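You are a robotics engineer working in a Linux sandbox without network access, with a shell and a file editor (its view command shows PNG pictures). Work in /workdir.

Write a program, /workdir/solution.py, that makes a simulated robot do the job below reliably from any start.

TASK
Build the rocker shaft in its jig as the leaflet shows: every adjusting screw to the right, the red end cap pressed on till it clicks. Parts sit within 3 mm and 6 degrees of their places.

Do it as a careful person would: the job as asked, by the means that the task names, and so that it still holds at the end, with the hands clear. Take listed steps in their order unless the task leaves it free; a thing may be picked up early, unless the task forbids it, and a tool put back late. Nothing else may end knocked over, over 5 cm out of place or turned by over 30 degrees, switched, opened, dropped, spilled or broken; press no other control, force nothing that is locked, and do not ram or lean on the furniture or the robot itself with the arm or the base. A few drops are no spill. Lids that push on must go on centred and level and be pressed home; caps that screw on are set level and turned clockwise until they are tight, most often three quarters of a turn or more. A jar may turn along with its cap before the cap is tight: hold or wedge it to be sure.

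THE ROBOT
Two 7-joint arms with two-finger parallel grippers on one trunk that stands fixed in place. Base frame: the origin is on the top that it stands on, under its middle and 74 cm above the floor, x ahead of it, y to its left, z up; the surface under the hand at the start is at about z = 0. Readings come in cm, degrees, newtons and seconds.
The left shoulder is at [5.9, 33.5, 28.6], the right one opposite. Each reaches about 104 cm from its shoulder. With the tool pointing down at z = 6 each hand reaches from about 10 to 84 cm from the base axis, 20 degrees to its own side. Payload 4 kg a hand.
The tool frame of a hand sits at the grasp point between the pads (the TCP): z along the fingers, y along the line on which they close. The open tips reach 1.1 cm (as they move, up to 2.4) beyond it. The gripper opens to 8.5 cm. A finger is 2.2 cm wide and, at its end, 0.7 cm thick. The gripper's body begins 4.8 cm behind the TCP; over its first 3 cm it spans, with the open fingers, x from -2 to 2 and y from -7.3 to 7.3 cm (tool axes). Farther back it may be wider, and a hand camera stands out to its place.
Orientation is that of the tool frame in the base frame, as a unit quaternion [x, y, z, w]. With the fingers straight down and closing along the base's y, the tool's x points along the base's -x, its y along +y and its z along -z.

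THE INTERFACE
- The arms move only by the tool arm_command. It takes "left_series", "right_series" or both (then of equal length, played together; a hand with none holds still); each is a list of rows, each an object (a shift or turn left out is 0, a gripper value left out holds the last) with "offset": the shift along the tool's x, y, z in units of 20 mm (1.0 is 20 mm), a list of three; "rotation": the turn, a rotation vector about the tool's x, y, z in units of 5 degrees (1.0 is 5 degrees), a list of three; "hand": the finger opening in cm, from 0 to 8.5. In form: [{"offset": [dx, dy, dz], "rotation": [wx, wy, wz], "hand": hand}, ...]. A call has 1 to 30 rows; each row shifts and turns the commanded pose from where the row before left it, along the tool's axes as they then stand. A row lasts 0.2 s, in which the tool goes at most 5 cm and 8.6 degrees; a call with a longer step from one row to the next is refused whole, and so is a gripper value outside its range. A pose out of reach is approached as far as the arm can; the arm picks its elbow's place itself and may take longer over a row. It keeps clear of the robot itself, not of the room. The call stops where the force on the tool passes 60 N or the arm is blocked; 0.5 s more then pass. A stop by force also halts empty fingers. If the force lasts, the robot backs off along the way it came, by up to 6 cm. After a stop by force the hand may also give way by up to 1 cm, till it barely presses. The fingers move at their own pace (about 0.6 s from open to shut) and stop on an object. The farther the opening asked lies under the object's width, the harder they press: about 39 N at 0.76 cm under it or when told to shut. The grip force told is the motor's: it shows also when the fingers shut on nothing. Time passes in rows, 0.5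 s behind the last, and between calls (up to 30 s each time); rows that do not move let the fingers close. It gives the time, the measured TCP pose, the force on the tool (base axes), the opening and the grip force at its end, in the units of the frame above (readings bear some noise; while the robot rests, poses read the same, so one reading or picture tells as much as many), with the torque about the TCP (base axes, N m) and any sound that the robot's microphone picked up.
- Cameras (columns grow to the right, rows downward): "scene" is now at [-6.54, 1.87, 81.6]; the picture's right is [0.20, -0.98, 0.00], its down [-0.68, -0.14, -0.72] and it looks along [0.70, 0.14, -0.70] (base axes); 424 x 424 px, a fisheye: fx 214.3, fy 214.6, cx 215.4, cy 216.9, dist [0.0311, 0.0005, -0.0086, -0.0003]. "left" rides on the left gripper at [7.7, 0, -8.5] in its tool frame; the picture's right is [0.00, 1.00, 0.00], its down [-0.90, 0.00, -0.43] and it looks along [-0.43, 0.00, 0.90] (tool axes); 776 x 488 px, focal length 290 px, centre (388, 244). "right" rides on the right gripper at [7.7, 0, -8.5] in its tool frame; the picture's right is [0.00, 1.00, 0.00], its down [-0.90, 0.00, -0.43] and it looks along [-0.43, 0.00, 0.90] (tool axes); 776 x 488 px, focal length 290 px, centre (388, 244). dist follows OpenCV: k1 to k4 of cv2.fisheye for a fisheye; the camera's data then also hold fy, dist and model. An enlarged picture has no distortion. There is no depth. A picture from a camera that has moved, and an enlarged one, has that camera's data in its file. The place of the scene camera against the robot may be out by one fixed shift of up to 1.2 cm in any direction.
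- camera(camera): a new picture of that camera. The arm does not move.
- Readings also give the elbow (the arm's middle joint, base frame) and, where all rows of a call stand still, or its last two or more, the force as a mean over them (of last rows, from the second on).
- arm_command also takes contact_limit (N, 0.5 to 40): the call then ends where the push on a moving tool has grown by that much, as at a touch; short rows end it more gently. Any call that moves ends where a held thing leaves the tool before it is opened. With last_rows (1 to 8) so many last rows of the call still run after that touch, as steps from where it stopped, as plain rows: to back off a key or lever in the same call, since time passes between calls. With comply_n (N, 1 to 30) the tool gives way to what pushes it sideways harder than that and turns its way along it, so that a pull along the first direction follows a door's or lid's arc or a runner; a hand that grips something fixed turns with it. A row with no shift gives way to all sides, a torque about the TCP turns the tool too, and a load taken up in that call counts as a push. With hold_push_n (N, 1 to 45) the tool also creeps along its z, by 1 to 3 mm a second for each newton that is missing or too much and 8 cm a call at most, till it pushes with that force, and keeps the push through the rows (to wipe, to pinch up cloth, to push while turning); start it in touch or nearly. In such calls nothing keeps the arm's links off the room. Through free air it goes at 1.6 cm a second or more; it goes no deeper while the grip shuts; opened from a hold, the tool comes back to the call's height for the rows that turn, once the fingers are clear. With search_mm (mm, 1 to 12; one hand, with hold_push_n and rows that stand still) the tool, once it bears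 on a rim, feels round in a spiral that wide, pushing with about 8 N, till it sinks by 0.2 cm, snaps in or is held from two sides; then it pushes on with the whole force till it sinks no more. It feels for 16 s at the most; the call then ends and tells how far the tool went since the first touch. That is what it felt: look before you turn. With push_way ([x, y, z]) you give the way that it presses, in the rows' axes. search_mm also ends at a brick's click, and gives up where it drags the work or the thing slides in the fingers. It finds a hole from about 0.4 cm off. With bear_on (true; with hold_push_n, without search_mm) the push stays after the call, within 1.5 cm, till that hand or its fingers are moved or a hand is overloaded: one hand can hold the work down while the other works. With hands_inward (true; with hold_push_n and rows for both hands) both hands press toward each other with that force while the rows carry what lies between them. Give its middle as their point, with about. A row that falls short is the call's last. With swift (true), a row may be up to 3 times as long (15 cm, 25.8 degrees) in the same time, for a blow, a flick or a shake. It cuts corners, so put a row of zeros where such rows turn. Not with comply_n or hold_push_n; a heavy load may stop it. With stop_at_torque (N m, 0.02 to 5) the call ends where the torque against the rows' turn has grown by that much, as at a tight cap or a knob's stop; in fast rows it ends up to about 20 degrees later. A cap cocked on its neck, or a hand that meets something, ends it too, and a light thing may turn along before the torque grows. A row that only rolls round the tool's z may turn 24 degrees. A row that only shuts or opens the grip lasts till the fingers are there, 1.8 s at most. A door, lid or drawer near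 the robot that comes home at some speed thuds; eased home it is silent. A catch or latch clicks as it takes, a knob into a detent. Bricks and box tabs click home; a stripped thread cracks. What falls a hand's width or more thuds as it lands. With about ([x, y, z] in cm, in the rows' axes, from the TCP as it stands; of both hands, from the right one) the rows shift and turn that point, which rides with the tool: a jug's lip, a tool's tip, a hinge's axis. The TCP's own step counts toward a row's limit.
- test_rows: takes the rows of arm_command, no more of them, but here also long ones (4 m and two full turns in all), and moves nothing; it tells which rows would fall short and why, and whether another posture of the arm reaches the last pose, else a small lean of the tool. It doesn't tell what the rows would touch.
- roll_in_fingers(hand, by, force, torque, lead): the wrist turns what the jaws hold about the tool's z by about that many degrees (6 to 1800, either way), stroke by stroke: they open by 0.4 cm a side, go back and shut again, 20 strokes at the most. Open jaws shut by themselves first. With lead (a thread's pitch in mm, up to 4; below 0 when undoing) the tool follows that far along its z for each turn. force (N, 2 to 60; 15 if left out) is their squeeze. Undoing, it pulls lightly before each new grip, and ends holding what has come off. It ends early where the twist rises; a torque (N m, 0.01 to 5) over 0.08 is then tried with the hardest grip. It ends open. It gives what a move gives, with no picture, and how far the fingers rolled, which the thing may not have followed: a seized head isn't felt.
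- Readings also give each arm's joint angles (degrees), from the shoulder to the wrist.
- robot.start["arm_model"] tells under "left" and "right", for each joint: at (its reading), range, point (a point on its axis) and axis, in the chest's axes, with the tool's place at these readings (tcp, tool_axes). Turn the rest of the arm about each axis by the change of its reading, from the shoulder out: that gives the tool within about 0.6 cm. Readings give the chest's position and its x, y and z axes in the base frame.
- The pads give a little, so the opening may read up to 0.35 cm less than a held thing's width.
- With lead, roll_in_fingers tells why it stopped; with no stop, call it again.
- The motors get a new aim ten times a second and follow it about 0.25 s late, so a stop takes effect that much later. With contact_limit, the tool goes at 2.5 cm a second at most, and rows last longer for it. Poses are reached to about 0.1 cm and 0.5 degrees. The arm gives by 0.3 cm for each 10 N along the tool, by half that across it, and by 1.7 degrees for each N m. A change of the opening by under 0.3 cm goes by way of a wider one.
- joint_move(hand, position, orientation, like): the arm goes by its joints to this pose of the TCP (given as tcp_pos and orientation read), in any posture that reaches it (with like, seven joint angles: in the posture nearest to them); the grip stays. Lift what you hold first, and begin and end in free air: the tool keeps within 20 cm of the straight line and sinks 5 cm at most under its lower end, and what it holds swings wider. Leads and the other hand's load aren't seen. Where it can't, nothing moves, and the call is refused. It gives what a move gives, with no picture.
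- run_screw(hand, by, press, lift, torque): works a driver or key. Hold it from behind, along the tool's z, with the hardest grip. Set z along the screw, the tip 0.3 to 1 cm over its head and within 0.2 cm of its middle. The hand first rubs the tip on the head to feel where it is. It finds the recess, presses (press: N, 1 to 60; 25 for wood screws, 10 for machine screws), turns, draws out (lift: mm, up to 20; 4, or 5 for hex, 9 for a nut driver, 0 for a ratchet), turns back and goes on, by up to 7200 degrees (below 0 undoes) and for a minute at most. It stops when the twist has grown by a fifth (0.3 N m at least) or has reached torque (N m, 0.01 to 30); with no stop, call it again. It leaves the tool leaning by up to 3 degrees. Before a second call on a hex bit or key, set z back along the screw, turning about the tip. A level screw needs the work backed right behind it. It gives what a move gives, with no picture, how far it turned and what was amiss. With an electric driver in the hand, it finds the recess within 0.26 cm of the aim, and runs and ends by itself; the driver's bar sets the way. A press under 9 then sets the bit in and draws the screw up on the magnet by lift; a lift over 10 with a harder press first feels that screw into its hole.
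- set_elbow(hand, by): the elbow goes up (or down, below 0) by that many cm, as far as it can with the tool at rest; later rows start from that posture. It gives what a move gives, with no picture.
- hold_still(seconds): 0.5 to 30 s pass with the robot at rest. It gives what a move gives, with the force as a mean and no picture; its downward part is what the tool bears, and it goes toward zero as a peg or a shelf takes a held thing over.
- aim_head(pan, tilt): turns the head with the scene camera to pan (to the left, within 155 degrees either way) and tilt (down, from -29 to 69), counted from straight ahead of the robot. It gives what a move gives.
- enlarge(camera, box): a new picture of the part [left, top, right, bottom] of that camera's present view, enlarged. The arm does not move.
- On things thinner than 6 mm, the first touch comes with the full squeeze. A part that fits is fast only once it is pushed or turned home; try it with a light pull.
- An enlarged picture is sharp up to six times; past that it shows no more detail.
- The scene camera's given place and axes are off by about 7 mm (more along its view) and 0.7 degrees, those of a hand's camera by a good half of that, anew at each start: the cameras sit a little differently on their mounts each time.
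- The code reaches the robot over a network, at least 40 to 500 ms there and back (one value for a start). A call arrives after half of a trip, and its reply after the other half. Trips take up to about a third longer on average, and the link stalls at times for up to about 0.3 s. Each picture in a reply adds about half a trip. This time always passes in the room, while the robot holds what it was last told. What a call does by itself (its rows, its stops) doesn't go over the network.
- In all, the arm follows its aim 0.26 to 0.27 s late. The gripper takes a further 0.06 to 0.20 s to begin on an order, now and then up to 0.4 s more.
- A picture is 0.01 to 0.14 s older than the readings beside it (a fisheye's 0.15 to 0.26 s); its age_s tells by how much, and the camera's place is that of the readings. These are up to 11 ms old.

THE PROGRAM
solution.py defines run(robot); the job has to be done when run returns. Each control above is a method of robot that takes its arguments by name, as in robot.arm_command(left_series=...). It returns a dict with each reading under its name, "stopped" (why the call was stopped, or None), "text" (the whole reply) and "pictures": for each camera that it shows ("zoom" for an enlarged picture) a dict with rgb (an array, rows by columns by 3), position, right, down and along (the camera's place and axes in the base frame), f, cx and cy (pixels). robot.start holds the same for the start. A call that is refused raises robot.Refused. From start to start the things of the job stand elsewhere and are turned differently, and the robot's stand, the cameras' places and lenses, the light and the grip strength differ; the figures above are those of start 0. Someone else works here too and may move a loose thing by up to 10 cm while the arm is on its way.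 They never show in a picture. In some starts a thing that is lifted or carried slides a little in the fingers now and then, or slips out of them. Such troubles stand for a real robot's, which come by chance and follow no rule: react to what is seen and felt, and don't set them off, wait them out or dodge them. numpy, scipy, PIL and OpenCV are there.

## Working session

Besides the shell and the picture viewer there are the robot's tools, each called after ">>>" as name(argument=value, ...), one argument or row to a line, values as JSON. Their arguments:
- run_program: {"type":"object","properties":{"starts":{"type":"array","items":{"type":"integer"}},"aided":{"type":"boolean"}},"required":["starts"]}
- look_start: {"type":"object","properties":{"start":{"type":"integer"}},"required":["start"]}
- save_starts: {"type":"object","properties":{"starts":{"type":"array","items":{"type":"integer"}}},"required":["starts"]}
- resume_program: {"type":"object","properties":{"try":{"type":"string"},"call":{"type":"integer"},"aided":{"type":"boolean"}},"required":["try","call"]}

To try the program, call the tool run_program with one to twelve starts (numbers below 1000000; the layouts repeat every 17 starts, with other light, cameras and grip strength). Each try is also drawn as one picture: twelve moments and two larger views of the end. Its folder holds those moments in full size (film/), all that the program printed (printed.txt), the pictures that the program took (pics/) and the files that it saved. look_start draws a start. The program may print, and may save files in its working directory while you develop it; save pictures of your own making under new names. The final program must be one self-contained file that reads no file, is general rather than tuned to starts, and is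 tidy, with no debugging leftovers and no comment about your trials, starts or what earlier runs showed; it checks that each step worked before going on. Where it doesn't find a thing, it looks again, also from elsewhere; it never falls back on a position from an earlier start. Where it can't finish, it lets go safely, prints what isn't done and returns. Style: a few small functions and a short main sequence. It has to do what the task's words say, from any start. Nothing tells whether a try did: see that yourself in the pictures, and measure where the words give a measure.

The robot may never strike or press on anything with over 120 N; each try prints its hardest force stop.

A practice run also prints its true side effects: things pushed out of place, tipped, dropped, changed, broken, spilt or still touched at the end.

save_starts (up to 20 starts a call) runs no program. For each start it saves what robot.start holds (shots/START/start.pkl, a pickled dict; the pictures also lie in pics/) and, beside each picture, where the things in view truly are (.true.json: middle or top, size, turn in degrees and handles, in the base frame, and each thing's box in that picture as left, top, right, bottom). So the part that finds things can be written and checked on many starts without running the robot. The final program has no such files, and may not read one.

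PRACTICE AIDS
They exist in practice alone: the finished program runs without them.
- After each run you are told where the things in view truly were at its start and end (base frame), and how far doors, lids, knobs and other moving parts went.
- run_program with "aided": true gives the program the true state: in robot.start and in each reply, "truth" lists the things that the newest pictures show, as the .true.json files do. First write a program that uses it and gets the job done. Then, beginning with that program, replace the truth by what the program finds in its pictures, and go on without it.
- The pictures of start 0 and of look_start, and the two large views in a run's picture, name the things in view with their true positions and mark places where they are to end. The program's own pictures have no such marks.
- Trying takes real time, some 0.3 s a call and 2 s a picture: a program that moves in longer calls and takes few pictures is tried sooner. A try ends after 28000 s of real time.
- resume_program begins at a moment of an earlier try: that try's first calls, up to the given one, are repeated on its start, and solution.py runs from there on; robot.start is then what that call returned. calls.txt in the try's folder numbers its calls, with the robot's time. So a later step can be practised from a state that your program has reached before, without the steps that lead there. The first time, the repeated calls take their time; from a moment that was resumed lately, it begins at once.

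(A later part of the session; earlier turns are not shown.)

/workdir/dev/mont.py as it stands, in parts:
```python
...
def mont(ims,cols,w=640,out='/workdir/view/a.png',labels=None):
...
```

>>> run_program(
  starts=[17,18,19,20,21,22,23,24,25],
  aided=true,
)

```text
start 17: the program ran to its end; ended at 6 s after 10 calls; force stops 0; side effects: none; picture: runs/009_start17/film.png
truly, at the start (base frame, cm): rocker shaft middle [49.6, 12.0, 9.1], turned -109.0 degrees; thrust washer middle [36.8, -16.6, 1.8], turned -107.0 degrees; inlet rocker middle [20.8, 23.2, 0.8], turned -66.0 degrees; rocker pedestal middle [34.6, 28.9, 1.0], turned -77.0 degrees; exhaust rocker middle [23.4, -17.8, 0.8], turned -171.0 degrees; spacer tube middle [51.6, 20.9, 1.1], turned -46.0 degrees; inlet rocker middle [38.6, 19.3, 0.8], turned -9.0 degrees; rocker pedestal middle [15.1, 2.5, 1.0], turned -104.0 degrees; exhaust rocker middle [12.3, -22.7, 0.8], turned -101.0 degrees; thrust washer middle [35.2, -22.0, 1.8], turned -107.0 degrees; end cap middle [30.1, -8.9, 0.7], turned -116.0 degrees; shaft holder middle [49.6, 12.0, 1.5], turned -109.0 degrees; leaflet middle [55.4, -19.6, 13.3], turned -89.0 degrees; washer holder middle [36.0, -19.3, 1.1], turned -107.0 degrees
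truly, at the end (base frame, cm): rocker shaft middle [49.6, 12.0, 9.1], turned -109.0 degrees; thrust washer middle [36.8, -16.6, 1.8], turned -107.0 degrees; inlet rocker middle [20.8, 23.2, 0.8], turned -66.0 degrees; rocker pedestal middle [34.6, 28.9, 1.0], turned -77.0 degrees; exhaust rocker middle [23.4, -17.8, 0.8], turned -171.0 degrees; spacer tube middle [51.6, 20.9, 1.1], turned -46.0 degrees; inlet rocker middle [38.6, 19.3, 0.8], turned -9.0 degrees; rocker pedestal middle [15.1, 2.5, 1.0], turned -104.0 degrees; exhaust rocker middle [12.3, -22.7, 0.8], turned -101.0 degrees; thrust washer middle [35.2, -22.0, 1.8], turned -107.0 degrees; end cap middle [30.1, -8.9, 0.7], turned -116.0 degrees; shaft holder middle [49.6, 12.0, 1.5], turned -109.0 degrees; leaflet middle [55.4, -19.6, 13.3], turned -89.0 degrees; washer holder middle [36.0, -19.3, 1.1], turned -107.0 degrees

start 18: the program ran to its end; ended at 3 s after 10 calls; force stops 0; side effects: none; picture: runs/009_start18/film.png
truly, at the start (base frame, cm): rocker shaft middle [43.7, 11.2, 9.1], turned -85.0 degrees; thrust washer middle [41.2, -24.9, 1.8], turned -77.0 degrees; inlet rocker middle [17.5, 27.5, 0.8], turned 70.0 degrees; rocker pedestal middle [31.5, 32.3, 1.0], turned -161.0 degrees; exhaust rocker middle [21.9, -27.1, 0.8], turned 83.0 degrees; spacer tube middle [19.2, -4.8, 1.1], turned -69.0 degrees; inlet rocker middle [31.9, 15.4, 0.8], turned 140.0 degrees; rocker pedestal middle [34.3, -34.6, 1.0], turned -84.0 degrees; exhaust rocker middle [22.9, -36.5, 0.8], turned 43.0 degrees; thrust washer middle [42.4, -30.4, 1.8], turned -77.0 degrees; end cap middle [45.0, -13.2, 0.7], turned -107.0 degrees; shaft holder middle [43.7, 11.2, 1.5],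 turned -85.0 degrees; washer holder middle [41.8, -27.6, 1.1], turned -77.0 degrees; leaflet middle [61.7, -26.7, 13.3], turned -99.0 degrees
truly, at the end (base frame, cm): rocker shaft middle [43.7, 11.2, 9.1], turned -85.0 degrees; thrust washer middle [41.2, -24.9, 1.8], turned -77.0 degrees; inlet rocker middle [17.5, 27.5, 0.8], turned 70.0 degrees; rocker pedestal middle [31.5, 32.3, 1.0], turned -161.0 degrees; exhaust rocker middle [21.9, -27.1, 0.8], turned 83.0 degrees; spacer tube middle [19.2, -4.8, 1.1], turned -69.0 degrees; inlet rocker middle [31.9, 15.4, 0.8], turned 140.0 degrees; rocker pedestal middle [34.3, -34.6, 1.0], turned -84.0 degrees; exhaust rocker middle [22.9, -36.5, 0.8], turned 43.0 degrees; thrust washer middle [42.4, -30.4, 1.8], turned -77.0 degrees; end cap middle [45.0, -13.2, 0.7], turned -107.0 degrees; shaft holder middle [43.7, 11.2, 1.5], turned -85.0 degrees; washer holder middle [41.8, -27.6, 1.1], turned -77.0 degrees; leaflet middle [61.7, -26.7, 13.3], turned -99.0 degrees

start 19: the program ran to its end; ended at 3 s after 10 calls; force stops 0; side effects: none; picture: runs/009_start19/film.png
truly, at the start (base frame, cm): rocker shaft middle [40.5, 16.7, 9.1], turned -105.0 degrees; thrust washer middle [38.2, -10.3, 1.8], turned -61.0 degrees; inlet rocker middle [37.7, 39.7, 0.8], turned -175.0 degrees; rocker pedestal middle [53.1, 20.3, 1.0], turned 28.0 degrees; exhaust rocker middle [3.2, -10.2, 0.8], turned -150.0 degrees; spacer tube middle [29.9, -8.6, 1.1], turned 60.0 degrees; inlet rocker middle [34.9, 27.6, 0.8], turned -168.0 degrees; rocker pedestal middle [40.0, -22.7, 1.0], turned 118.0 degrees; exhaust rocker middle [11.2, -18.7, 0.8], turned -23.0 degrees; thrust washer middle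 [40.9, -15.2, 1.8], turned -61.0 degrees; end cap middle [29.4, -14.8, 0.7], turned 165.0 degrees; shaft holder middle [40.5, 16.7, 1.5], turned -105.0 degrees; washer holder middle [39.6, -12.8, 1.1], turned -61.0 degrees
truly, at the end (base frame, cm): rocker shaft middle [40.5, 16.7, 9.1], turned -105.0 degrees; thrust washer middle [38.2, -10.3, 1.8], turned -61.0 degrees; inlet rocker middle [37.7, 39.7, 0.8], turned -175.0 degrees; rocker pedestal middle [53.1, 20.3, 1.0], turned 28.0 degrees; exhaust rocker middle [3.2, -10.2, 0.8], turned -150.0 degrees; spacer tube middle [29.9, -8.6, 1.1], turned 60.0 degrees; inlet rocker middle [34.9, 27.6, 0.8], turned -168.0 degrees; rocker pedestal middle [40.0, -22.7, 1.0], turned 118.0 degrees; exhaust rocker middle [11.2, -18.7, 0.8], turned -23.0 degrees; thrust washer middle [40.9, -15.2, 1.8], turned -61.0 degrees; end cap middle [29.4, -14.8, 0.7], turned 165.0 degrees; shaft holder middle [40.5, 16.7, 1.5], turned -105.0 degrees; washer holder middle [39.6, -12.8, 1.1], turned -61.0 degrees

start 20: the program ran to its end; ended at 6 s after 10 calls; force stops 0; side effects: none; picture: runs/009_start20/film.png
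truly, at the start (base frame, cm): rocker shaft middle [43.8, 22.2, 9.1], turned -79.0 degrees; thrust washer middle [35.0, -7.6, 1.8], turned -94.0 degrees; inlet rocker middle [28.0, 24.4, 0.8], turned -163.0 degrees; rocker pedestal middle [14.4, 7.0, 1.0], turned 155.0 degrees; exhaust rocker middle [11.7, -1.4, 0.8], turned 33.0 degrees; inlet rocker middle [17.5, 27.8, 0.8], turned -6.0 degrees; rocker pedestal middle [16.3, -23.4, 1.0], turned -95.0 degrees; exhaust rocker middle [3.3, -14.0, 0.8], turned -117.0 degrees; thrust washer middle [34.5, -13.2, 1.8], turned -94.0 degrees; end cap middle [28.5, -7.7, 0.7], turned -14.0 degrees; leaflet middle [51.6, -15.9, 13.3], turned -85.0 degrees; washer holder middle [34.7, -10.4, 1.1], turned -94.0 degrees; shaft holder middle [43.8, 22.2, 1.5], turned -79.0 degrees; blue bench bin middle [64.0, 56.0, 3.8], turned -87.0 degrees
truly, at the end (base frame, cm): rocker shaft middle [43.8, 22.2, 9.1], turned -79.0 degrees; thrust washer middle [35.0, -7.6, 1.8], turned -94.0 degrees; inlet rocker middle [28.0, 24.4, 0.8], turned -163.0 degrees; rocker pedestal middle [14.4, 7.0, 1.0], turned 155.0 degrees; exhaust rocker middle [11.7, -1.4, 0.8], turned 33.0 degrees; inlet rocker middle [17.5, 27.8, 0.8], turned -6.0 degrees; rocker pedestal middle [16.3, -23.4, 1.0], turned -95.0 degrees; exhaust rocker middle [3.3, -14.0, 0.8], turned -117.0 degrees; thrust washer middle [34.5, -13.2, 1.8], turned -94.0 degrees; end cap middle [28.5, -7.7, 0.7], turned -14.0 degrees; leaflet middle [51.6, -15.9, 13.3], turned -85.0 degrees; washer holder middle [34.7, -10.4, 1.1], turned -94.0 degrees; shaft holder middle [43.8, 22.2, 1.5], turned -79.0 degrees; blue bench bin middle [64.0, 56.0, 3.8], turned -87.0 degrees

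start 21: the program ran to its end; ended at 4 s after 10 calls; force stops 0; side effects: none; picture: runs/009_start21/film.png
truly, at the start (base frame, cm): rocker shaft middle [35.9, -0.8, 9.1], turned -54.0 degrees; thrust washer middle [38.4, -15.4, 1.8], turned -44.0 degrees; inlet rocker middle [3.3, 12.4, 0.8], turned 28.0 degrees; rocker pedestal middle [-6.4, -11.6, 1.0], turned -177.0 degrees; exhaust rocker middle [17.5, -28.0, 0.8], turned -47.0 degrees; inlet rocker middle [1.0, -19.2, 0.8], turned -5.0 degrees; rocker pedestal middle [32.5, -34.3, 1.0], turned -61.0 degrees; exhaust rocker middle [32.0, -49.6, 0.8], turned 1.0 degrees; thrust washer middle [42.5, -19.2, 1.8], turned -44.0 degrees; end cap middle [44.6, -27.5, 0.7], turned 171.0 degrees; leaflet middle [65.8, -13.6, 13.3], turned -31.0 degrees; shaft holder middle [35.9, -0.8, 1.5], turned -54.0 degrees; washer holder middle [40.5, -17.3, 1.1], turned -44.0 degrees
truly, at the end (base frame, cm): rocker shaft middle [35.9, -0.8, 9.1], turned -54.0 degrees; thrust washer middle [38.4, -15.4, 1.8], turned -44.0 degrees; inlet rocker middle [3.3, 12.4, 0.8], turned 28.0 degrees; rocker pedestal middle [-6.4, -11.6, 1.0], turned -177.0 degrees; exhaust rocker middle [17.5, -28.0, 0.8], turned -47.0 degrees; spacer tube middle [9.6, -15.0, 1.1], turned -173.0 degrees; inlet rocker middle [1.0, -19.2, 0.8], turned -5.0 degrees; rocker pedestal middle [32.5, -34.3, 1.0], turned -61.0 degrees; exhaust rocker middle [32.0, -49.6, 0.8], turned 1.0 degrees; thrust washer middle [42.5, -19.2, 1.8], turned -44.0 degrees; end cap middle [44.6, -27.5, 0.7], turned 171.0 degrees; leaflet middle [65.8, -13.6, 13.3], turned -31.0 degrees; shaft holder middle [35.9, -0.8, 1.5], turned -54.0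 degrees; washer holder middle [40.5, -17.3, 1.1], turned -44.0 degrees

start 22: the program ran to its end; ended at 2 s after 10 calls; force stops 0; side effects: none; picture: runs/009_start22/film.png
truly, at the start (base frame, cm): rocker shaft middle [23.8, -1.9, 9.1], turned -49.0 degrees; thrust washer middle [52.1, -19.9, 1.8], turned -34.0 degrees; inlet rocker middle [7.7, 7.3, 0.8], turned -39.0 degrees; rocker pedestal middle [-4.1, -10.1, 1.0], turned -17.0 degrees; exhaust rocker middle [50.8, -33.5, 0.8], turned -141.0 degrees; spacer tube middle [29.4, 9.1, 1.1], turned 25.0 degrees; inlet rocker middle [11.2, -25.2, 0.8], turned -30.0 degrees; rocker pedestal middle [28.7, -30.6, 1.0], turned 70.0 degrees; exhaust rocker middle [50.5, -53.5, 0.8], turned -28.0 degrees; thrust washer middle [56.8, -23.1, 1.8], turned -34.0 degrees; end cap middle [43.8, -11.3, 0.7], turned -134.0 degrees; washer holder middle [54.5, -21.5, 1.1], turned -34.0 degrees
truly, at the end (base frame, cm): rocker shaft middle [23.8, -1.9, 9.1], turned -49.0 degrees; thrust washer middle [52.1, -19.9, 1.8], turned -34.0 degrees; inlet rocker middle [7.7, 7.3, 0.8], turned -39.0 degrees; rocker pedestal middle [-4.1, -10.1, 1.0], turned -17.0 degrees; exhaust rocker middle [50.8, -33.5, 0.8], turned -141.0 degrees; spacer tube middle [29.4, 9.1, 1.1], turned 25.0 degrees; inlet rocker middle [11.2, -25.2, 0.8], turned -30.0 degrees; rocker pedestal middle [28.7, -30.6, 1.0], turned 70.0 degrees; exhaust rocker middle [50.5, -53.5, 0.8], turned -28.0 degrees; thrust washer middle [56.8, -23.1, 1.8], turned -34.0 degrees; end cap middle [43.8, -11.3, 0.7], turned -134.0 degrees; washer holder middle [54.5, -21.5, 1.1], turned -34.0 degrees

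start 23: the program ran to its end; ended at 3 s after 10 calls; force stops 0; side effects: none; picture: runs/009_start23/film.png
truly, at the start (base frame, cm): rocker shaft middle [48.4, 14.6, 9.1], turned -112.0 degrees; thrust washer middle [41.6, -7.3, 1.8], turned -83.0 degrees; inlet rocker middle [7.6, 19.9, 0.8], turned 30.0 degrees; rocker pedestal middle [14.5, 8.6, 1.0], turned 94.0 degrees; exhaust rocker middle [26.0, -26.9, 0.8], turned 85.0 degrees; spacer tube middle [20.5, 20.2, 1.1], turned 26.0 degrees; inlet rocker middle [35.2, 15.3, 0.8], turned 28.0 degrees; rocker pedestal middle [22.8, -18.4, 1.0], turned 68.0 degrees; exhaust rocker middle [33.7, -39.6, 0.8], turned -15.0 degrees; thrust washer middle [42.4, -12.8, 1.8], turned -83.0 degrees; end cap middle [33.3, -16.1, 0.7], turned 136.0 degrees; shaft holder middle [48.4, 14.6, 1.5], turned -112.0 degrees; washer holder middle [42.0, -10.0, 1.1], turned -83.0 degrees; leaflet middle [61.3, -23.9, 13.3], turned -92.0 degrees
truly, at the end (base frame, cm): rocker shaft middle [48.4, 14.6, 9.1], turned -112.0 degrees; thrust washer middle [41.6, -7.3, 1.8], turned -83.0 degrees; inlet rocker middle [7.6, 19.9, 0.8], turned 30.0 degrees; rocker pedestal middle [14.5, 8.6, 1.0], turned 94.0 degrees; exhaust rocker middle [26.0, -26.9, 0.8], turned 85.0 degrees; spacer tube middle [20.5, 20.2, 1.1], turned 26.0 degrees; inlet rocker middle [35.2, 15.3, 0.8], turned 28.0 degrees; rocker pedestal middle [22.8, -18.4, 1.0], turned 68.0 degrees; exhaust rocker middle [33.7, -39.6, 0.8], turned -15.0 degrees; thrust washer middle [42.4, -12.8, 1.8], turned -83.0 degrees; end cap middle [33.3, -16.1, 0.7], turned 136.0 degrees; shaft holder middle [48.4, 14.6, 1.5], turned -112.0 degrees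; washer holder middle [42.0, -10.0, 1.1], turned -83.0 degrees; leaflet middle [61.3, -23.9, 13.3], turned -92.0 degrees

start 24: the program ran to its end; ended at 2 s after 10 calls; force stops 0; side effects: none; picture: runs/009_start24/film.png
truly, at the start (base frame, cm): rocker shaft middle [38.9, 13.8, 9.1], turned -65.0 degrees; thrust washer middle [45.8, -20.6, 1.8], turned -93.0 degrees; inlet rocker middle [37.6, 33.6, 0.8], turned 13.0 degrees; rocker pedestal middle [27.8, 25.6, 1.0], turned -100.0 degrees; exhaust rocker middle [19.3, -18.3, 0.8], turned 133.0 degrees; inlet rocker middle [19.1, -1.9, 0.8], turned 135.0 degrees; rocker pedestal middle [40.2, -39.2, 1.0], turned 29.0 degrees; exhaust rocker middle [21.8, -34.4, 0.8], turned 62.0 degrees; thrust washer middle [45.5, -26.2, 1.8], turned -93.0 degrees; end cap middle [35.4, -22.6, 0.7], turned -84.0 degrees; shaft holder middle [38.9, 13.8, 1.5], turned -65.0 degrees; leaflet middle [65.9, -20.9, 13.3], turned -96.0 degrees; washer holder middle [45.6, -23.4, 1.1], turned -93.0 degrees
truly, at the end (base frame, cm): rocker shaft middle [38.9, 13.8, 9.1], turned -65.0 degrees; thrust washer middle [45.8, -20.6, 1.8], turned -93.0 degrees; inlet rocker middle [37.6, 33.6, 0.8], turned 13.0 degrees; rocker pedestal middle [27.8, 25.6, 1.0], turned -100.0 degrees; exhaust rocker middle [19.3, -18.3, 0.8], turned 133.0 degrees; inlet rocker middle [19.1, -1.9, 0.8], turned 135.0 degrees; rocker pedestal middle [40.2, -39.2, 1.0], turned 29.0 degrees; exhaust rocker middle [21.8, -34.4, 0.8], turned 62.0 degrees; thrust washer middle [45.5, -26.2, 1.8], turned -93.0 degrees; end cap middle [35.4, -22.6, 0.7], turned -84.0 degrees; shaft holder middle [38.9, 13.8, 1.5], turned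 -65.0 degrees; leaflet middle [65.9, -20.9, 13.3], turned -96.0 degrees; washer holder middle [45.6, -23.4, 1.1], turned -93.0 degrees

start 25: the program ran to its end; ended at 2 s after 10 calls; force stops 0; side effects: none; picture: runs/009_start25/film.png
truly, at the start (base frame, cm): rocker shaft middle [47.2, 15.6, 9.1], turned -122.0 degrees; thrust washer middle [47.3, -12.5, 1.8], turned -116.0 degrees; inlet rocker middle [27.7, 32.2, 0.8], turned -98.0 degrees; rocker pedestal middle [13.5, 17.9, 1.0], turned -15.0 degrees; exhaust rocker middle [21.7, -24.8, 0.8], turned -132.0 degrees; inlet rocker middle [25.6, 14.5, 0.8], turned 105.0 degrees; rocker pedestal middle [26.9, -12.0, 1.0], turned 158.0 degrees; exhaust rocker middle [39.5, -34.5, 0.8], turned -172.0 degrees; thrust washer middle [44.8, -17.5, 1.8], turned -116.0 degrees; end cap middle [28.5, -24.2, 0.7], turned -87.0 degrees; leaflet middle [64.3, -26.7, 13.3], turned -86.0 degrees; washer holder middle [46.1, -15.0, 1.1], turned -116.0 degrees; shaft holder middle [47.2, 15.6, 1.5], turned -122.0 degrees
truly, at the end (base frame, cm): rocker shaft middle [47.2, 15.6, 9.1], turned -122.0 degrees; thrust washer middle [47.3, -12.5, 1.8], turned -116.0 degrees; inlet rocker middle [27.7, 32.2, 0.8], turned -98.0 degrees; rocker pedestal middle [13.5, 17.9, 1.0], turned -15.0 degrees; exhaust rocker middle [21.7, -24.8, 0.8], turned -132.0 degrees; inlet rocker middle [25.6, 14.5, 0.8], turned 105.0 degrees; rocker pedestal middle [26.9, -12.0, 1.0], turned 158.0 degrees; exhaust rocker middle [39.5, -34.5, 0.8], turned -172.0 degrees; thrust washer middle [44.8, -17.5, 1.8], turned -116.0 degrees; end cap middle [28.5, -24.2, 0.7], turned -87.0 degrees; leaflet middle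 [64.3, -26.7, 13.3], turned -86.0 degrees; washer holder middle [46.1, -15.0, 1.1], turned -116.0 degrees; shaft holder middle [47.2, 15.6, 1.5], turned -122.0 degrees
```

```bash
cd /workdir; ls -l --time-style=full-iso runs/*/x5.pkl
```

```text
-rw-r--r-- 1 agent agent 6059024 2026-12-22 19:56:52.712831104 +0000 runs/009_start17/x5.pkl
-rw-r--r-- 1 agent agent 6059024 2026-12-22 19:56:50.647298296 +0000 runs/009_start18/x5.pkl
-rw-r--r-- 1 agent agent 6058620 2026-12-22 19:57:17.463299578 +0000 runs/009_start19/x5.pkl
-rw-r--r-- 1 agent agent 6059195 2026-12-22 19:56:28.173208347 +0000 runs/009_start20/x5.pkl
-rw-r--r-- 1 agent agent 6058899 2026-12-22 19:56:27.412040053 +0000 runs/009_start21/x5.pkl
-rw-r--r-- 1 agent agent 6058201 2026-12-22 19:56:24.179297031 +0000 runs/009_start22/x5.pkl
-rw-r--r-- 1 agent agent 6059024 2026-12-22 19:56:25.787297107 +0000 runs/009_start23/x5.pkl
-rw-r--r-- 1 agent agent 6058770 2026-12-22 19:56:49.463298239 +0000 runs/009_start24/x5.pkl
-rw-r--r-- 1 agent agent 6058770 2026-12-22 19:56:50.567298292 +0000 runs/009_start25/x5.pkl
```

```bash
cd /workdir; ls; ls dev runs; cat dev/xlib.py; cat dev/xkin.py
```

```text
dev
pics
runs
shots
solution.py
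start0
view
dev:
ba.py
c0left.pkl
mont.py
vis.py
x1.py
x2.py
x3.py
x4.py
x5.py
xkin.py
xlib.py

runs:
002_start3
003_start3
004_start0
005_start0
006_start0
007_start0
008_start0
009_start17
009_start18
009_start19
009_start20
009_start21
009_start22
009_start23
009_start24
009_start25
import numpy as np, cv2, time, pickle, os
from scipy.spatial.transform import Rotation as Rot
np.set_printoptions(precision=3,suppress=True,linewidth=160)
S={}; RB=[None]; SHOTS=[]
CAM_P=np.array([7.7,0,-8.5]); CAM_R=np.array([[0,1,0],[-.9027,0,-.4304],[-.4304,0,.9027]]).T
def init(robot):
    RB[0]=robot; S.update(robot.start)
def upd(r):
    S.update(r); return r
def pose(h):
    return np.array(S[h+'_tcp_pos']), Rot.from_quat(S[h+'_orientation']).as_matrix()
def rows(p0,R0,p1,R1,step=4.0,turn=8.0):
    rv=Rot.from_matrix(R0.T@R1).as_rotvec()
    n=int(max(1,np.ceil(np.linalg.norm(p1-p0)/step),np.ceil(np.degrees(np.linalg.norm(rv))/turn)))
    out=[];R=R0
    for i in range(n):
        out.append({"offset":(R.T@(p1-p0)/n/2).tolist(),"rotation":(np.degrees(rv)/n/5).tolist()})
        R=R@Rot.from_rotvec(rv/n).as_matrix()
    return out
CMD={}
def go(h,p,R,step=4.0,turn=8.0,**kw):
    p=np.array(p,float); p0,R0=CMD.get(h) or pose(h); rs=rows(p0,R0,p,R,step,turn); CMD[h]=(p,R)
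    for i in range(0,len(rs),30):
        r=upd(RB[0].arm_command(**{h+'_series':rs[i:i+30]},**kw))
        if r['stopped']:
            d=p-p0; CMD[h]=(p0+d*((pose(h)[0]-p0)@d)/(d@d),R); break
    p1,R1=pose(h)
    print('go',h,p,(r['stopped'] or '')[:70],np.round(p1-p,2),np.round(np.degrees(Rot.from_matrix(R.T@R1).as_rotvec()),2),S[h+'_force'],r.get('sound',''))
    return r
def grip(h,w):
    r=upd(RB[0].arm_command(**{h+'_series':[{'hand':w}]})); print('grip',w,S[h+'_width'],S[h+'_grasp_force']); return r
def ori(yaw,tilt=0):
    # yaw 0: camera towards -x; tilt>0 leans the fingers away from the camera's side
    return (Rot.from_euler('z',yaw,degrees=True)*Rot.from_euler('y',180-tilt,degrees=True)).as_matrix()
def keep(pic,tag,h):
    d=dict(pic); d['tag']=tag; d['hand']=h; d['S']={k:v for k,v in S.items() if k not in('pictures','text','arm_model')}; SHOTS.append(d); return d
def snap(h,tag=''):
    r=RB[0].camera(camera=h); S['truth']=r.get('truth'); return keep(r['pictures'][h],tag,h)
def zoom(h,pt,size,tag=''):
    p,R=pose(h)
    c=p+R@CAM_P; A=R@CAM_R
    v=A.T@(np.array(pt)-c); u=v[:2]/v[2]*290+[388,244]; w=min(244,max(size/v[2]*290/2,488/12))
    u=np.clip(u,[w*1.59,w],[776-w*1.59,488-w])
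    b=[u[0]-w*1.59,u[1]-w,u[0]+w*1.59,u[1]+w]
    r=RB[0].enlarge(camera=h,box=[float(x) for x in b]); S['truth']=r.get('truth')
    return keep(r['pictures']['zoom'],tag,h)
def lookat(h,pt,dist,yaw,tilt,off=20):
    # camera at dist from pt, pt 'off' degrees above the picture's middle
    R=ori(yaw,tilt); d=R@CAM_R@np.array([0,-np.sin(np.radians(off)),np.cos(np.radians(off))])
    return go(h,np.array(pt)-dist*d-R@CAM_P,R)
def save(name):
    pickle.dump(SHOTS,open(name,'wb'))
def things(name):
    return [t for t in RB[0].start['truth'] if t['name']==name]
class Kin:
    def __init__(s,start,h):
        m=start['arm_model'][h]; s.P=np.array(m['point'])+start['chest position']; s.A=np.array(m['axis']); s.A/=np.linalg.norm(s.A,axis=1)[:,None]
        s.at=np.radians(m['at']); s.lim=np.radians(m['range'])
        s.t=np.array(m['tcp'])+start['chest position']; s.T=np.array(m['tool_axes']).T
    def fk(s,q):
        q=np.atleast_2d(q); n=len(q); R=np.tile(np.eye(3),(n,1,1)); t=np.zeros((n,3)); P=[];A=[]
        for i in range(7):
            P.append(R@s.P[i]+t); A.append(R@s.A[i])
            Ri=Rot.from_rotvec((q[:,i]-s.at[i])[:,None]*s.A[i]).as_matrix()
            R=R@Ri; t=P[-1]-R@s.P[i]
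        return R@s.t+t,R@s.T,np.stack(P,1),np.stack(A,1)
    def ik(s,p,R,q,it=40):
        q=np.array(np.atleast_2d(q),float)
        for k in range(it):
            t,T,P,A=s.fk(q)
            e=np.hstack([(p-t)/30,Rot.from_matrix(R@T.transpose(0,2,1)).as_rotvec()])
            J=np.concatenate([np.cross(A,t[:,None]-P)/30,A],2).transpose(0,2,1)
            d=(J.transpose(0,2,1)@np.linalg.solve(J@J.transpose(0,2,1)+1e-3*np.eye(6),e[...,None]))[...,0]
            q+=d/np.maximum(1,np.abs(d).max(1,keepdims=True)/.5)
        q=(q+np.pi)%(2*np.pi)-np.pi
        return q,np.linalg.norm(e,axis=1),P
    def best(s,p,R,now=None):
        rng=np.random.default_rng(0); q0=rng.uniform(-1,1,(60,7))*[2,.6,1.5,.5,1,.6,3]+[0,.4,0,1.6,0,1.2,0]
        q,e,P=s.ik(np.array(p,float),R,q0)
        m=np.minimum(q-s.lim[:,0],s.lim[:,1]-q).min(1)
        c=np.where((e<1e-3)&(m>.05),0,1e3)+np.abs(q[:,2])+.5*np.abs(q[:,4])+.3*np.abs(q[:,0])-P[:,3,2]/20+.1/np.maximum(m,.01)
        i=c.argmin(); return (np.degrees(q[i]) if c[i]<500 else None)
KIN={}
def jump(h,p,R):
    if h not in KIN: KIN[h]=Kin(RB[0].start,h)
    q=KIN[h].best(p,R)
    if q is None: print('no ik',h,p); return False
    try:
        t=S['time_s']
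        r=upd(RB[0].joint_move(hand=h,position=[float(x) for x in p],orientation=Rot.from_matrix(R).as_quat().tolist(),like=q.tolist()))
        CMD[h]=(np.array(p,float),R); p1,R1=pose(h); print('jump',h,np.array(p),r['stopped'],q.round(),S[h+'_joint angles'],np.round(p1-p,2),round(S['time_s']-t,1)); return True
    except RB[0].Refused as e:
        print('refused',h,p,e); return False
```

```bash
cd /workdir; cat dev/x3.py; cat dev/x5.py; cat dev/vis.py; cat dev/mont.py
```

```text
J=np.array([30.95,3.97,0]); JY=-90
def rz(a): return Rot.from_euler('z',a,degrees=True).as_matrix()
def T(name,near):
    r=RB[0].camera(camera='scene')
    c=[t for t in r['truth'] if t['name']==name]
    t=min(c,key=lambda t:np.linalg.norm(np.array(t['centre'])[:2]-near[:2])) if c else None
    print('TRUTH',t); return t
def say(r): print([l for l in r['text'].split('\n') if not any(k in l for k in('joint','elbow','chest','head','orientation','moment'))])
def fine(h,p,R):
    go(h,np.array(p)+[0,0,1],R); go(h,p,R,step=.3)
def run(robot):
    init(robot)
    jump('right',[25,-50,38],ori(150))
    # shaft
    h='left'; P=np.array([49.6,12.1,0]); R=ori(0)
    go(h,P+[0,0,26],R); grip(h,4); fine(h,P+[0,0,15.5],R); grip(h,0); zoom(h,P+[0,0,8],20,'shaftheld')
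    go(h,P+[0,0,33],R); go(h,J+[0,0,33]+[-3,0,0],R); go(h,J+[-3,0,20],R); fine(h,J+[0,0,20],R); zoom(h,J+[0,0,5],8,'spigot'); T('rocker shaft',J)
    say(go(h,J+[0,0,15.5],R,step=.4,contact_limit=8)); T('rocker shaft',J)
    grip(h,4); go(h,J+[0,0,30],R); T('rocker shaft',J)
    jobs=[('thrust washer',[36.8,-16.6],'left',0,2.7,1.5),('inlet rocker',[38.6,19.3],'left',(.5,.1),2.6,.2),('rocker pedestal',[34.6,28.9],'left',(0,-.8),3.8,.2),
          ('exhaust rocker',[23.4,-17.8],'right',(.25,.1),2.6,.2),('spacer tube',[51.5,21],'left',0,2.2,.4),('inlet rocker',[20.8,23.2],'right',(.5,.1),2.6,.2),
          ('rocker pedestal',[15.1,2.6],'right',(0,-.8),3.8,.2),('exhaust rocker',[12.3,-22.7],'left',(.25,.1),2.6,.2),('thrust washer',[35.2,-21.9],'left',0,2.7,1.5),('end cap',[30.1,-8.8],'left',0,2.6,.4)]
    last='left'
    for name,near,h,off,w,ztip in jobs:
        t=min(things(name),key=lambda t:np.linalg.norm(np.array(t['centre'][:2])-near)); print('=====',name)
        if h!=last: jump(last,[25,50*(1 if last=='left' else -1),38],ori(180))
        last=h
        P=np.array(t['centre']); P[2]=0; py=t['yaw']; g=np.zeros(3); ty=0
        if off: P=P+rz(py)@[off[0],off[1],0]; ty=0 if 'pedestal' not in name else 90
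        else: py=JY; ty=90
        if 'pedestal' in name: g=np.array([0,2.3,0])
        if 'exhaust' in name: ty=180
        G=P+rz(py)@g; R=ori(py+ty); z=ztip+2.4
        if not jump(h,G+[0,0,33],R) and not jump(h,G+[0,0,33],ori(py+(ty:=ty+180))): break
        R=ori(py+ty)
        grip(h,w+1.5); go(h,G+[0,0,8],R); fine(h,G+[0,0,z+3],R); zoom(h,P+[0,0,1],10,'pre '+name); fine(h,G+[0,0,z],R); grip(h,0)
        go(h,G+[0,0,30],R); zoom(h,pose(h)[0]-[0,0,2],10,'held '+name)
        R=ori(JY+ty); G=J+rz(JY)@g
        if not jump(h,G+[0,0,30],R): break
        fine(h,G+[0,0,22.6],R); zoom(h,J+[0,0,19],10,'above '+name); T(name,J)
        say(go(h,G+[0,0,14.2],R,step=.4,contact_limit=8 if 'cap' not in name else 40)); T(name,J)
        say(grip(h,w+.5)); say(upd(robot.hold_still(seconds=.5))); T(name,J); go(h,G+[0,0,30],R); zoom(h,J+[0,0,9],18,'after '+name); T('rocker shaft',J)
    save('x3.pkl')
def run(robot):
    init(robot)
    upd(robot.aim_head(pan=0,tilt=69))
    r=robot.camera(camera='scene'); keep(r['pictures']['scene'],'scene','scene'); tr=list(r['truth'])
    for v in (-48,48):
        for u in (-96,0,96):
            r=robot.enlarge(camera='scene',box=[215+u-50,217+v-50,215+u+50,217+v+50]); keep(r['pictures']['zoom'],'tile','scene'); tr+=r['truth']
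    for h in ('left','right'):
        snap(h,'start'); tr+=S['truth']
    SHOTS.append(list({(t['name'],tuple(t['centre'])):t for t in tr}.values()))
    save('x5.pkl')
import numpy as np, cv2, pickle, sys
sys.path.insert(0,'/workdir/dev')
from mont import mont
from scipy.spatial.transform import Rotation as Rot
np.set_printoptions(precision=3,suppress=True,linewidth=170)
def proj(p,X):
    A=np.array([p['right'],p['down'],p['along']]); v=(np.asarray(X,float)-p['position'])@A.T
    return v[...,:2]/v[...,2:]*p['f']+[p['cx'],p['cy']]
def ray(p,uv):
    A=np.array([p['right'],p['down'],p['along']]); d=np.array([(uv[0]-p['cx'])/p['f'],(uv[1]-p['cy'])/p['f'],1])@A
    return d/np.linalg.norm(d)
def onz(p,uv,z):
    d=ray(p,uv); return p['position']+d*(z-p['position'][2])/d[2]
def rect(p,o,ex,ey,w,h,res=100,grid=1.0):
    xs=np.arange(-w/2,w/2,1/res); ys=np.arange(h/2,-h/2,-1/res)
    X=np.array(o)+xs[None,:,None]*np.array(ex)+ys[:,None,None]*np.array(ey)
    uv=proj(p,X).astype(np.float32)
    im=cv2.remap(p['rgb'][...,::-1].copy(),uv[...,0],uv[...,1],cv2.INTER_CUBIC)
    if grid:
        for gx in np.arange(np.ceil(-w/2/grid),w/2/grid):
            for gy in np.arange(np.ceil(-h/2/grid),h/2/grid):
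                c=(int(round((gx*grid+w/2)*res)),int(round((h/2-gy*grid)*res)))
                cv2.drawMarker(im,c,(0,255,0) if gx==0 or gy==0 else (255,255,0),cv2.MARKER_CROSS,7,1)
    return im
def top(p,c,yaw,w,h,res=100,grid=1.0):
    a=np.radians(yaw); return rect(p,c,[np.cos(a),np.sin(a),0],[-np.sin(a),np.cos(a),0],w,h,res,grid)
import cv2,numpy as np,glob,sys
def mont(ims,cols,w=640,out='/workdir/view/a.png',labels=None):
    h=int(w*ims[0].shape[0]/ims[0].shape[1])
    t=[]
    for i,im in enumerate(ims):
        s=min(w/im.shape[1],h/im.shape[0]); r=cv2.resize(im,None,fx=s,fy=s,interpolation=cv2.INTER_AREA if s<1 else cv2.INTER_CUBIC)[:h,:w]
        c=np.zeros((h,w,3),np.uint8); c[:r.shape[0],:r.shape[1]]=r
        cv2.putText(c,str(labels[i]) if labels else str(i),(4,18),0,.55,(0,255,255),1,cv2.LINE_AA); t.append(c)
    while len(t)%cols: t.append(np.zeros_like(t[0]))
    cv2.imwrite(out,np.vstack([np.hstack(t[i:i+cols]) for i in range(0,len(t),cols)]))
if __name__=='__main__':
    f=[x for a in sys.argv[3:] for x in sorted(glob.glob(a))]
    mont([cv2.imread(x) for x in f],int(sys.argv[1]),int(sys.argv[2]),labels=[x.split('/')[-1][:-4] for x in f])
```

```bash
cd /workdir; cat > dev/v1.py <<'E'
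from vis import *
ims=[];lab=[]
for s in range(17,26):
    D=pickle.load(open(f'/workdir/runs/009_start{s}/x5.pkl','rb'))
    ims.append(D[0]['rgb'][...,::-1]); lab.append(s)
    print(s,D[0]['position'],D[0]['along'],D[0]['S']['left_tcp_pos'],D[0]['S']['right_tcp_pos'])
mont(ims,3,560,labels=lab)
E
python3 dev/v1.py
```

```text
17 [-9.67 -0.   78.12] [ 0.363 -0.    -0.932] [41.41, 20.05, 32.77] [34.23, -15.63, 42.06]
18 [-9.69  0.   78.11] [ 0.361  0.    -0.932] [37.0, 6.94, 40.37] [31.61, -20.42, 39.25]
19 [-9.68  0.   78.12] [ 0.362  0.    -0.932] [41.51, 35.13, 37.65] [37.3, -4.55, 41.3]
20 [-9.68 -0.01 78.12] [ 0.362 -0.001 -0.932] [40.95, 44.03, 37.11] [37.63, 0.35, 32.6]
21 [-9.69 -0.   78.11] [ 0.361 -0.    -0.932] [45.43, -6.96, 41.04] [41.79, -55.59, 34.09]
22 [-9.67 -0.   78.12] [ 0.362  0.    -0.932] [45.7, -4.95, 41.62] [44.62, -46.41, 35.54]
23 [-9.67 -0.01 78.12] [ 0.363 -0.001 -0.932] [43.48, 14.96, 35.64] [32.27, -19.36, 39.79]
24 [-9.66  0.   78.12] [ 0.364  0.001 -0.932] [36.45, 9.4, 35.17] [46.37, -28.38, 35.91]
25 [-9.67  0.01 78.13] [ 0.363  0.001 -0.932] [35.03, 13.78, 38.63] [41.82, -19.11, 37.99]
```

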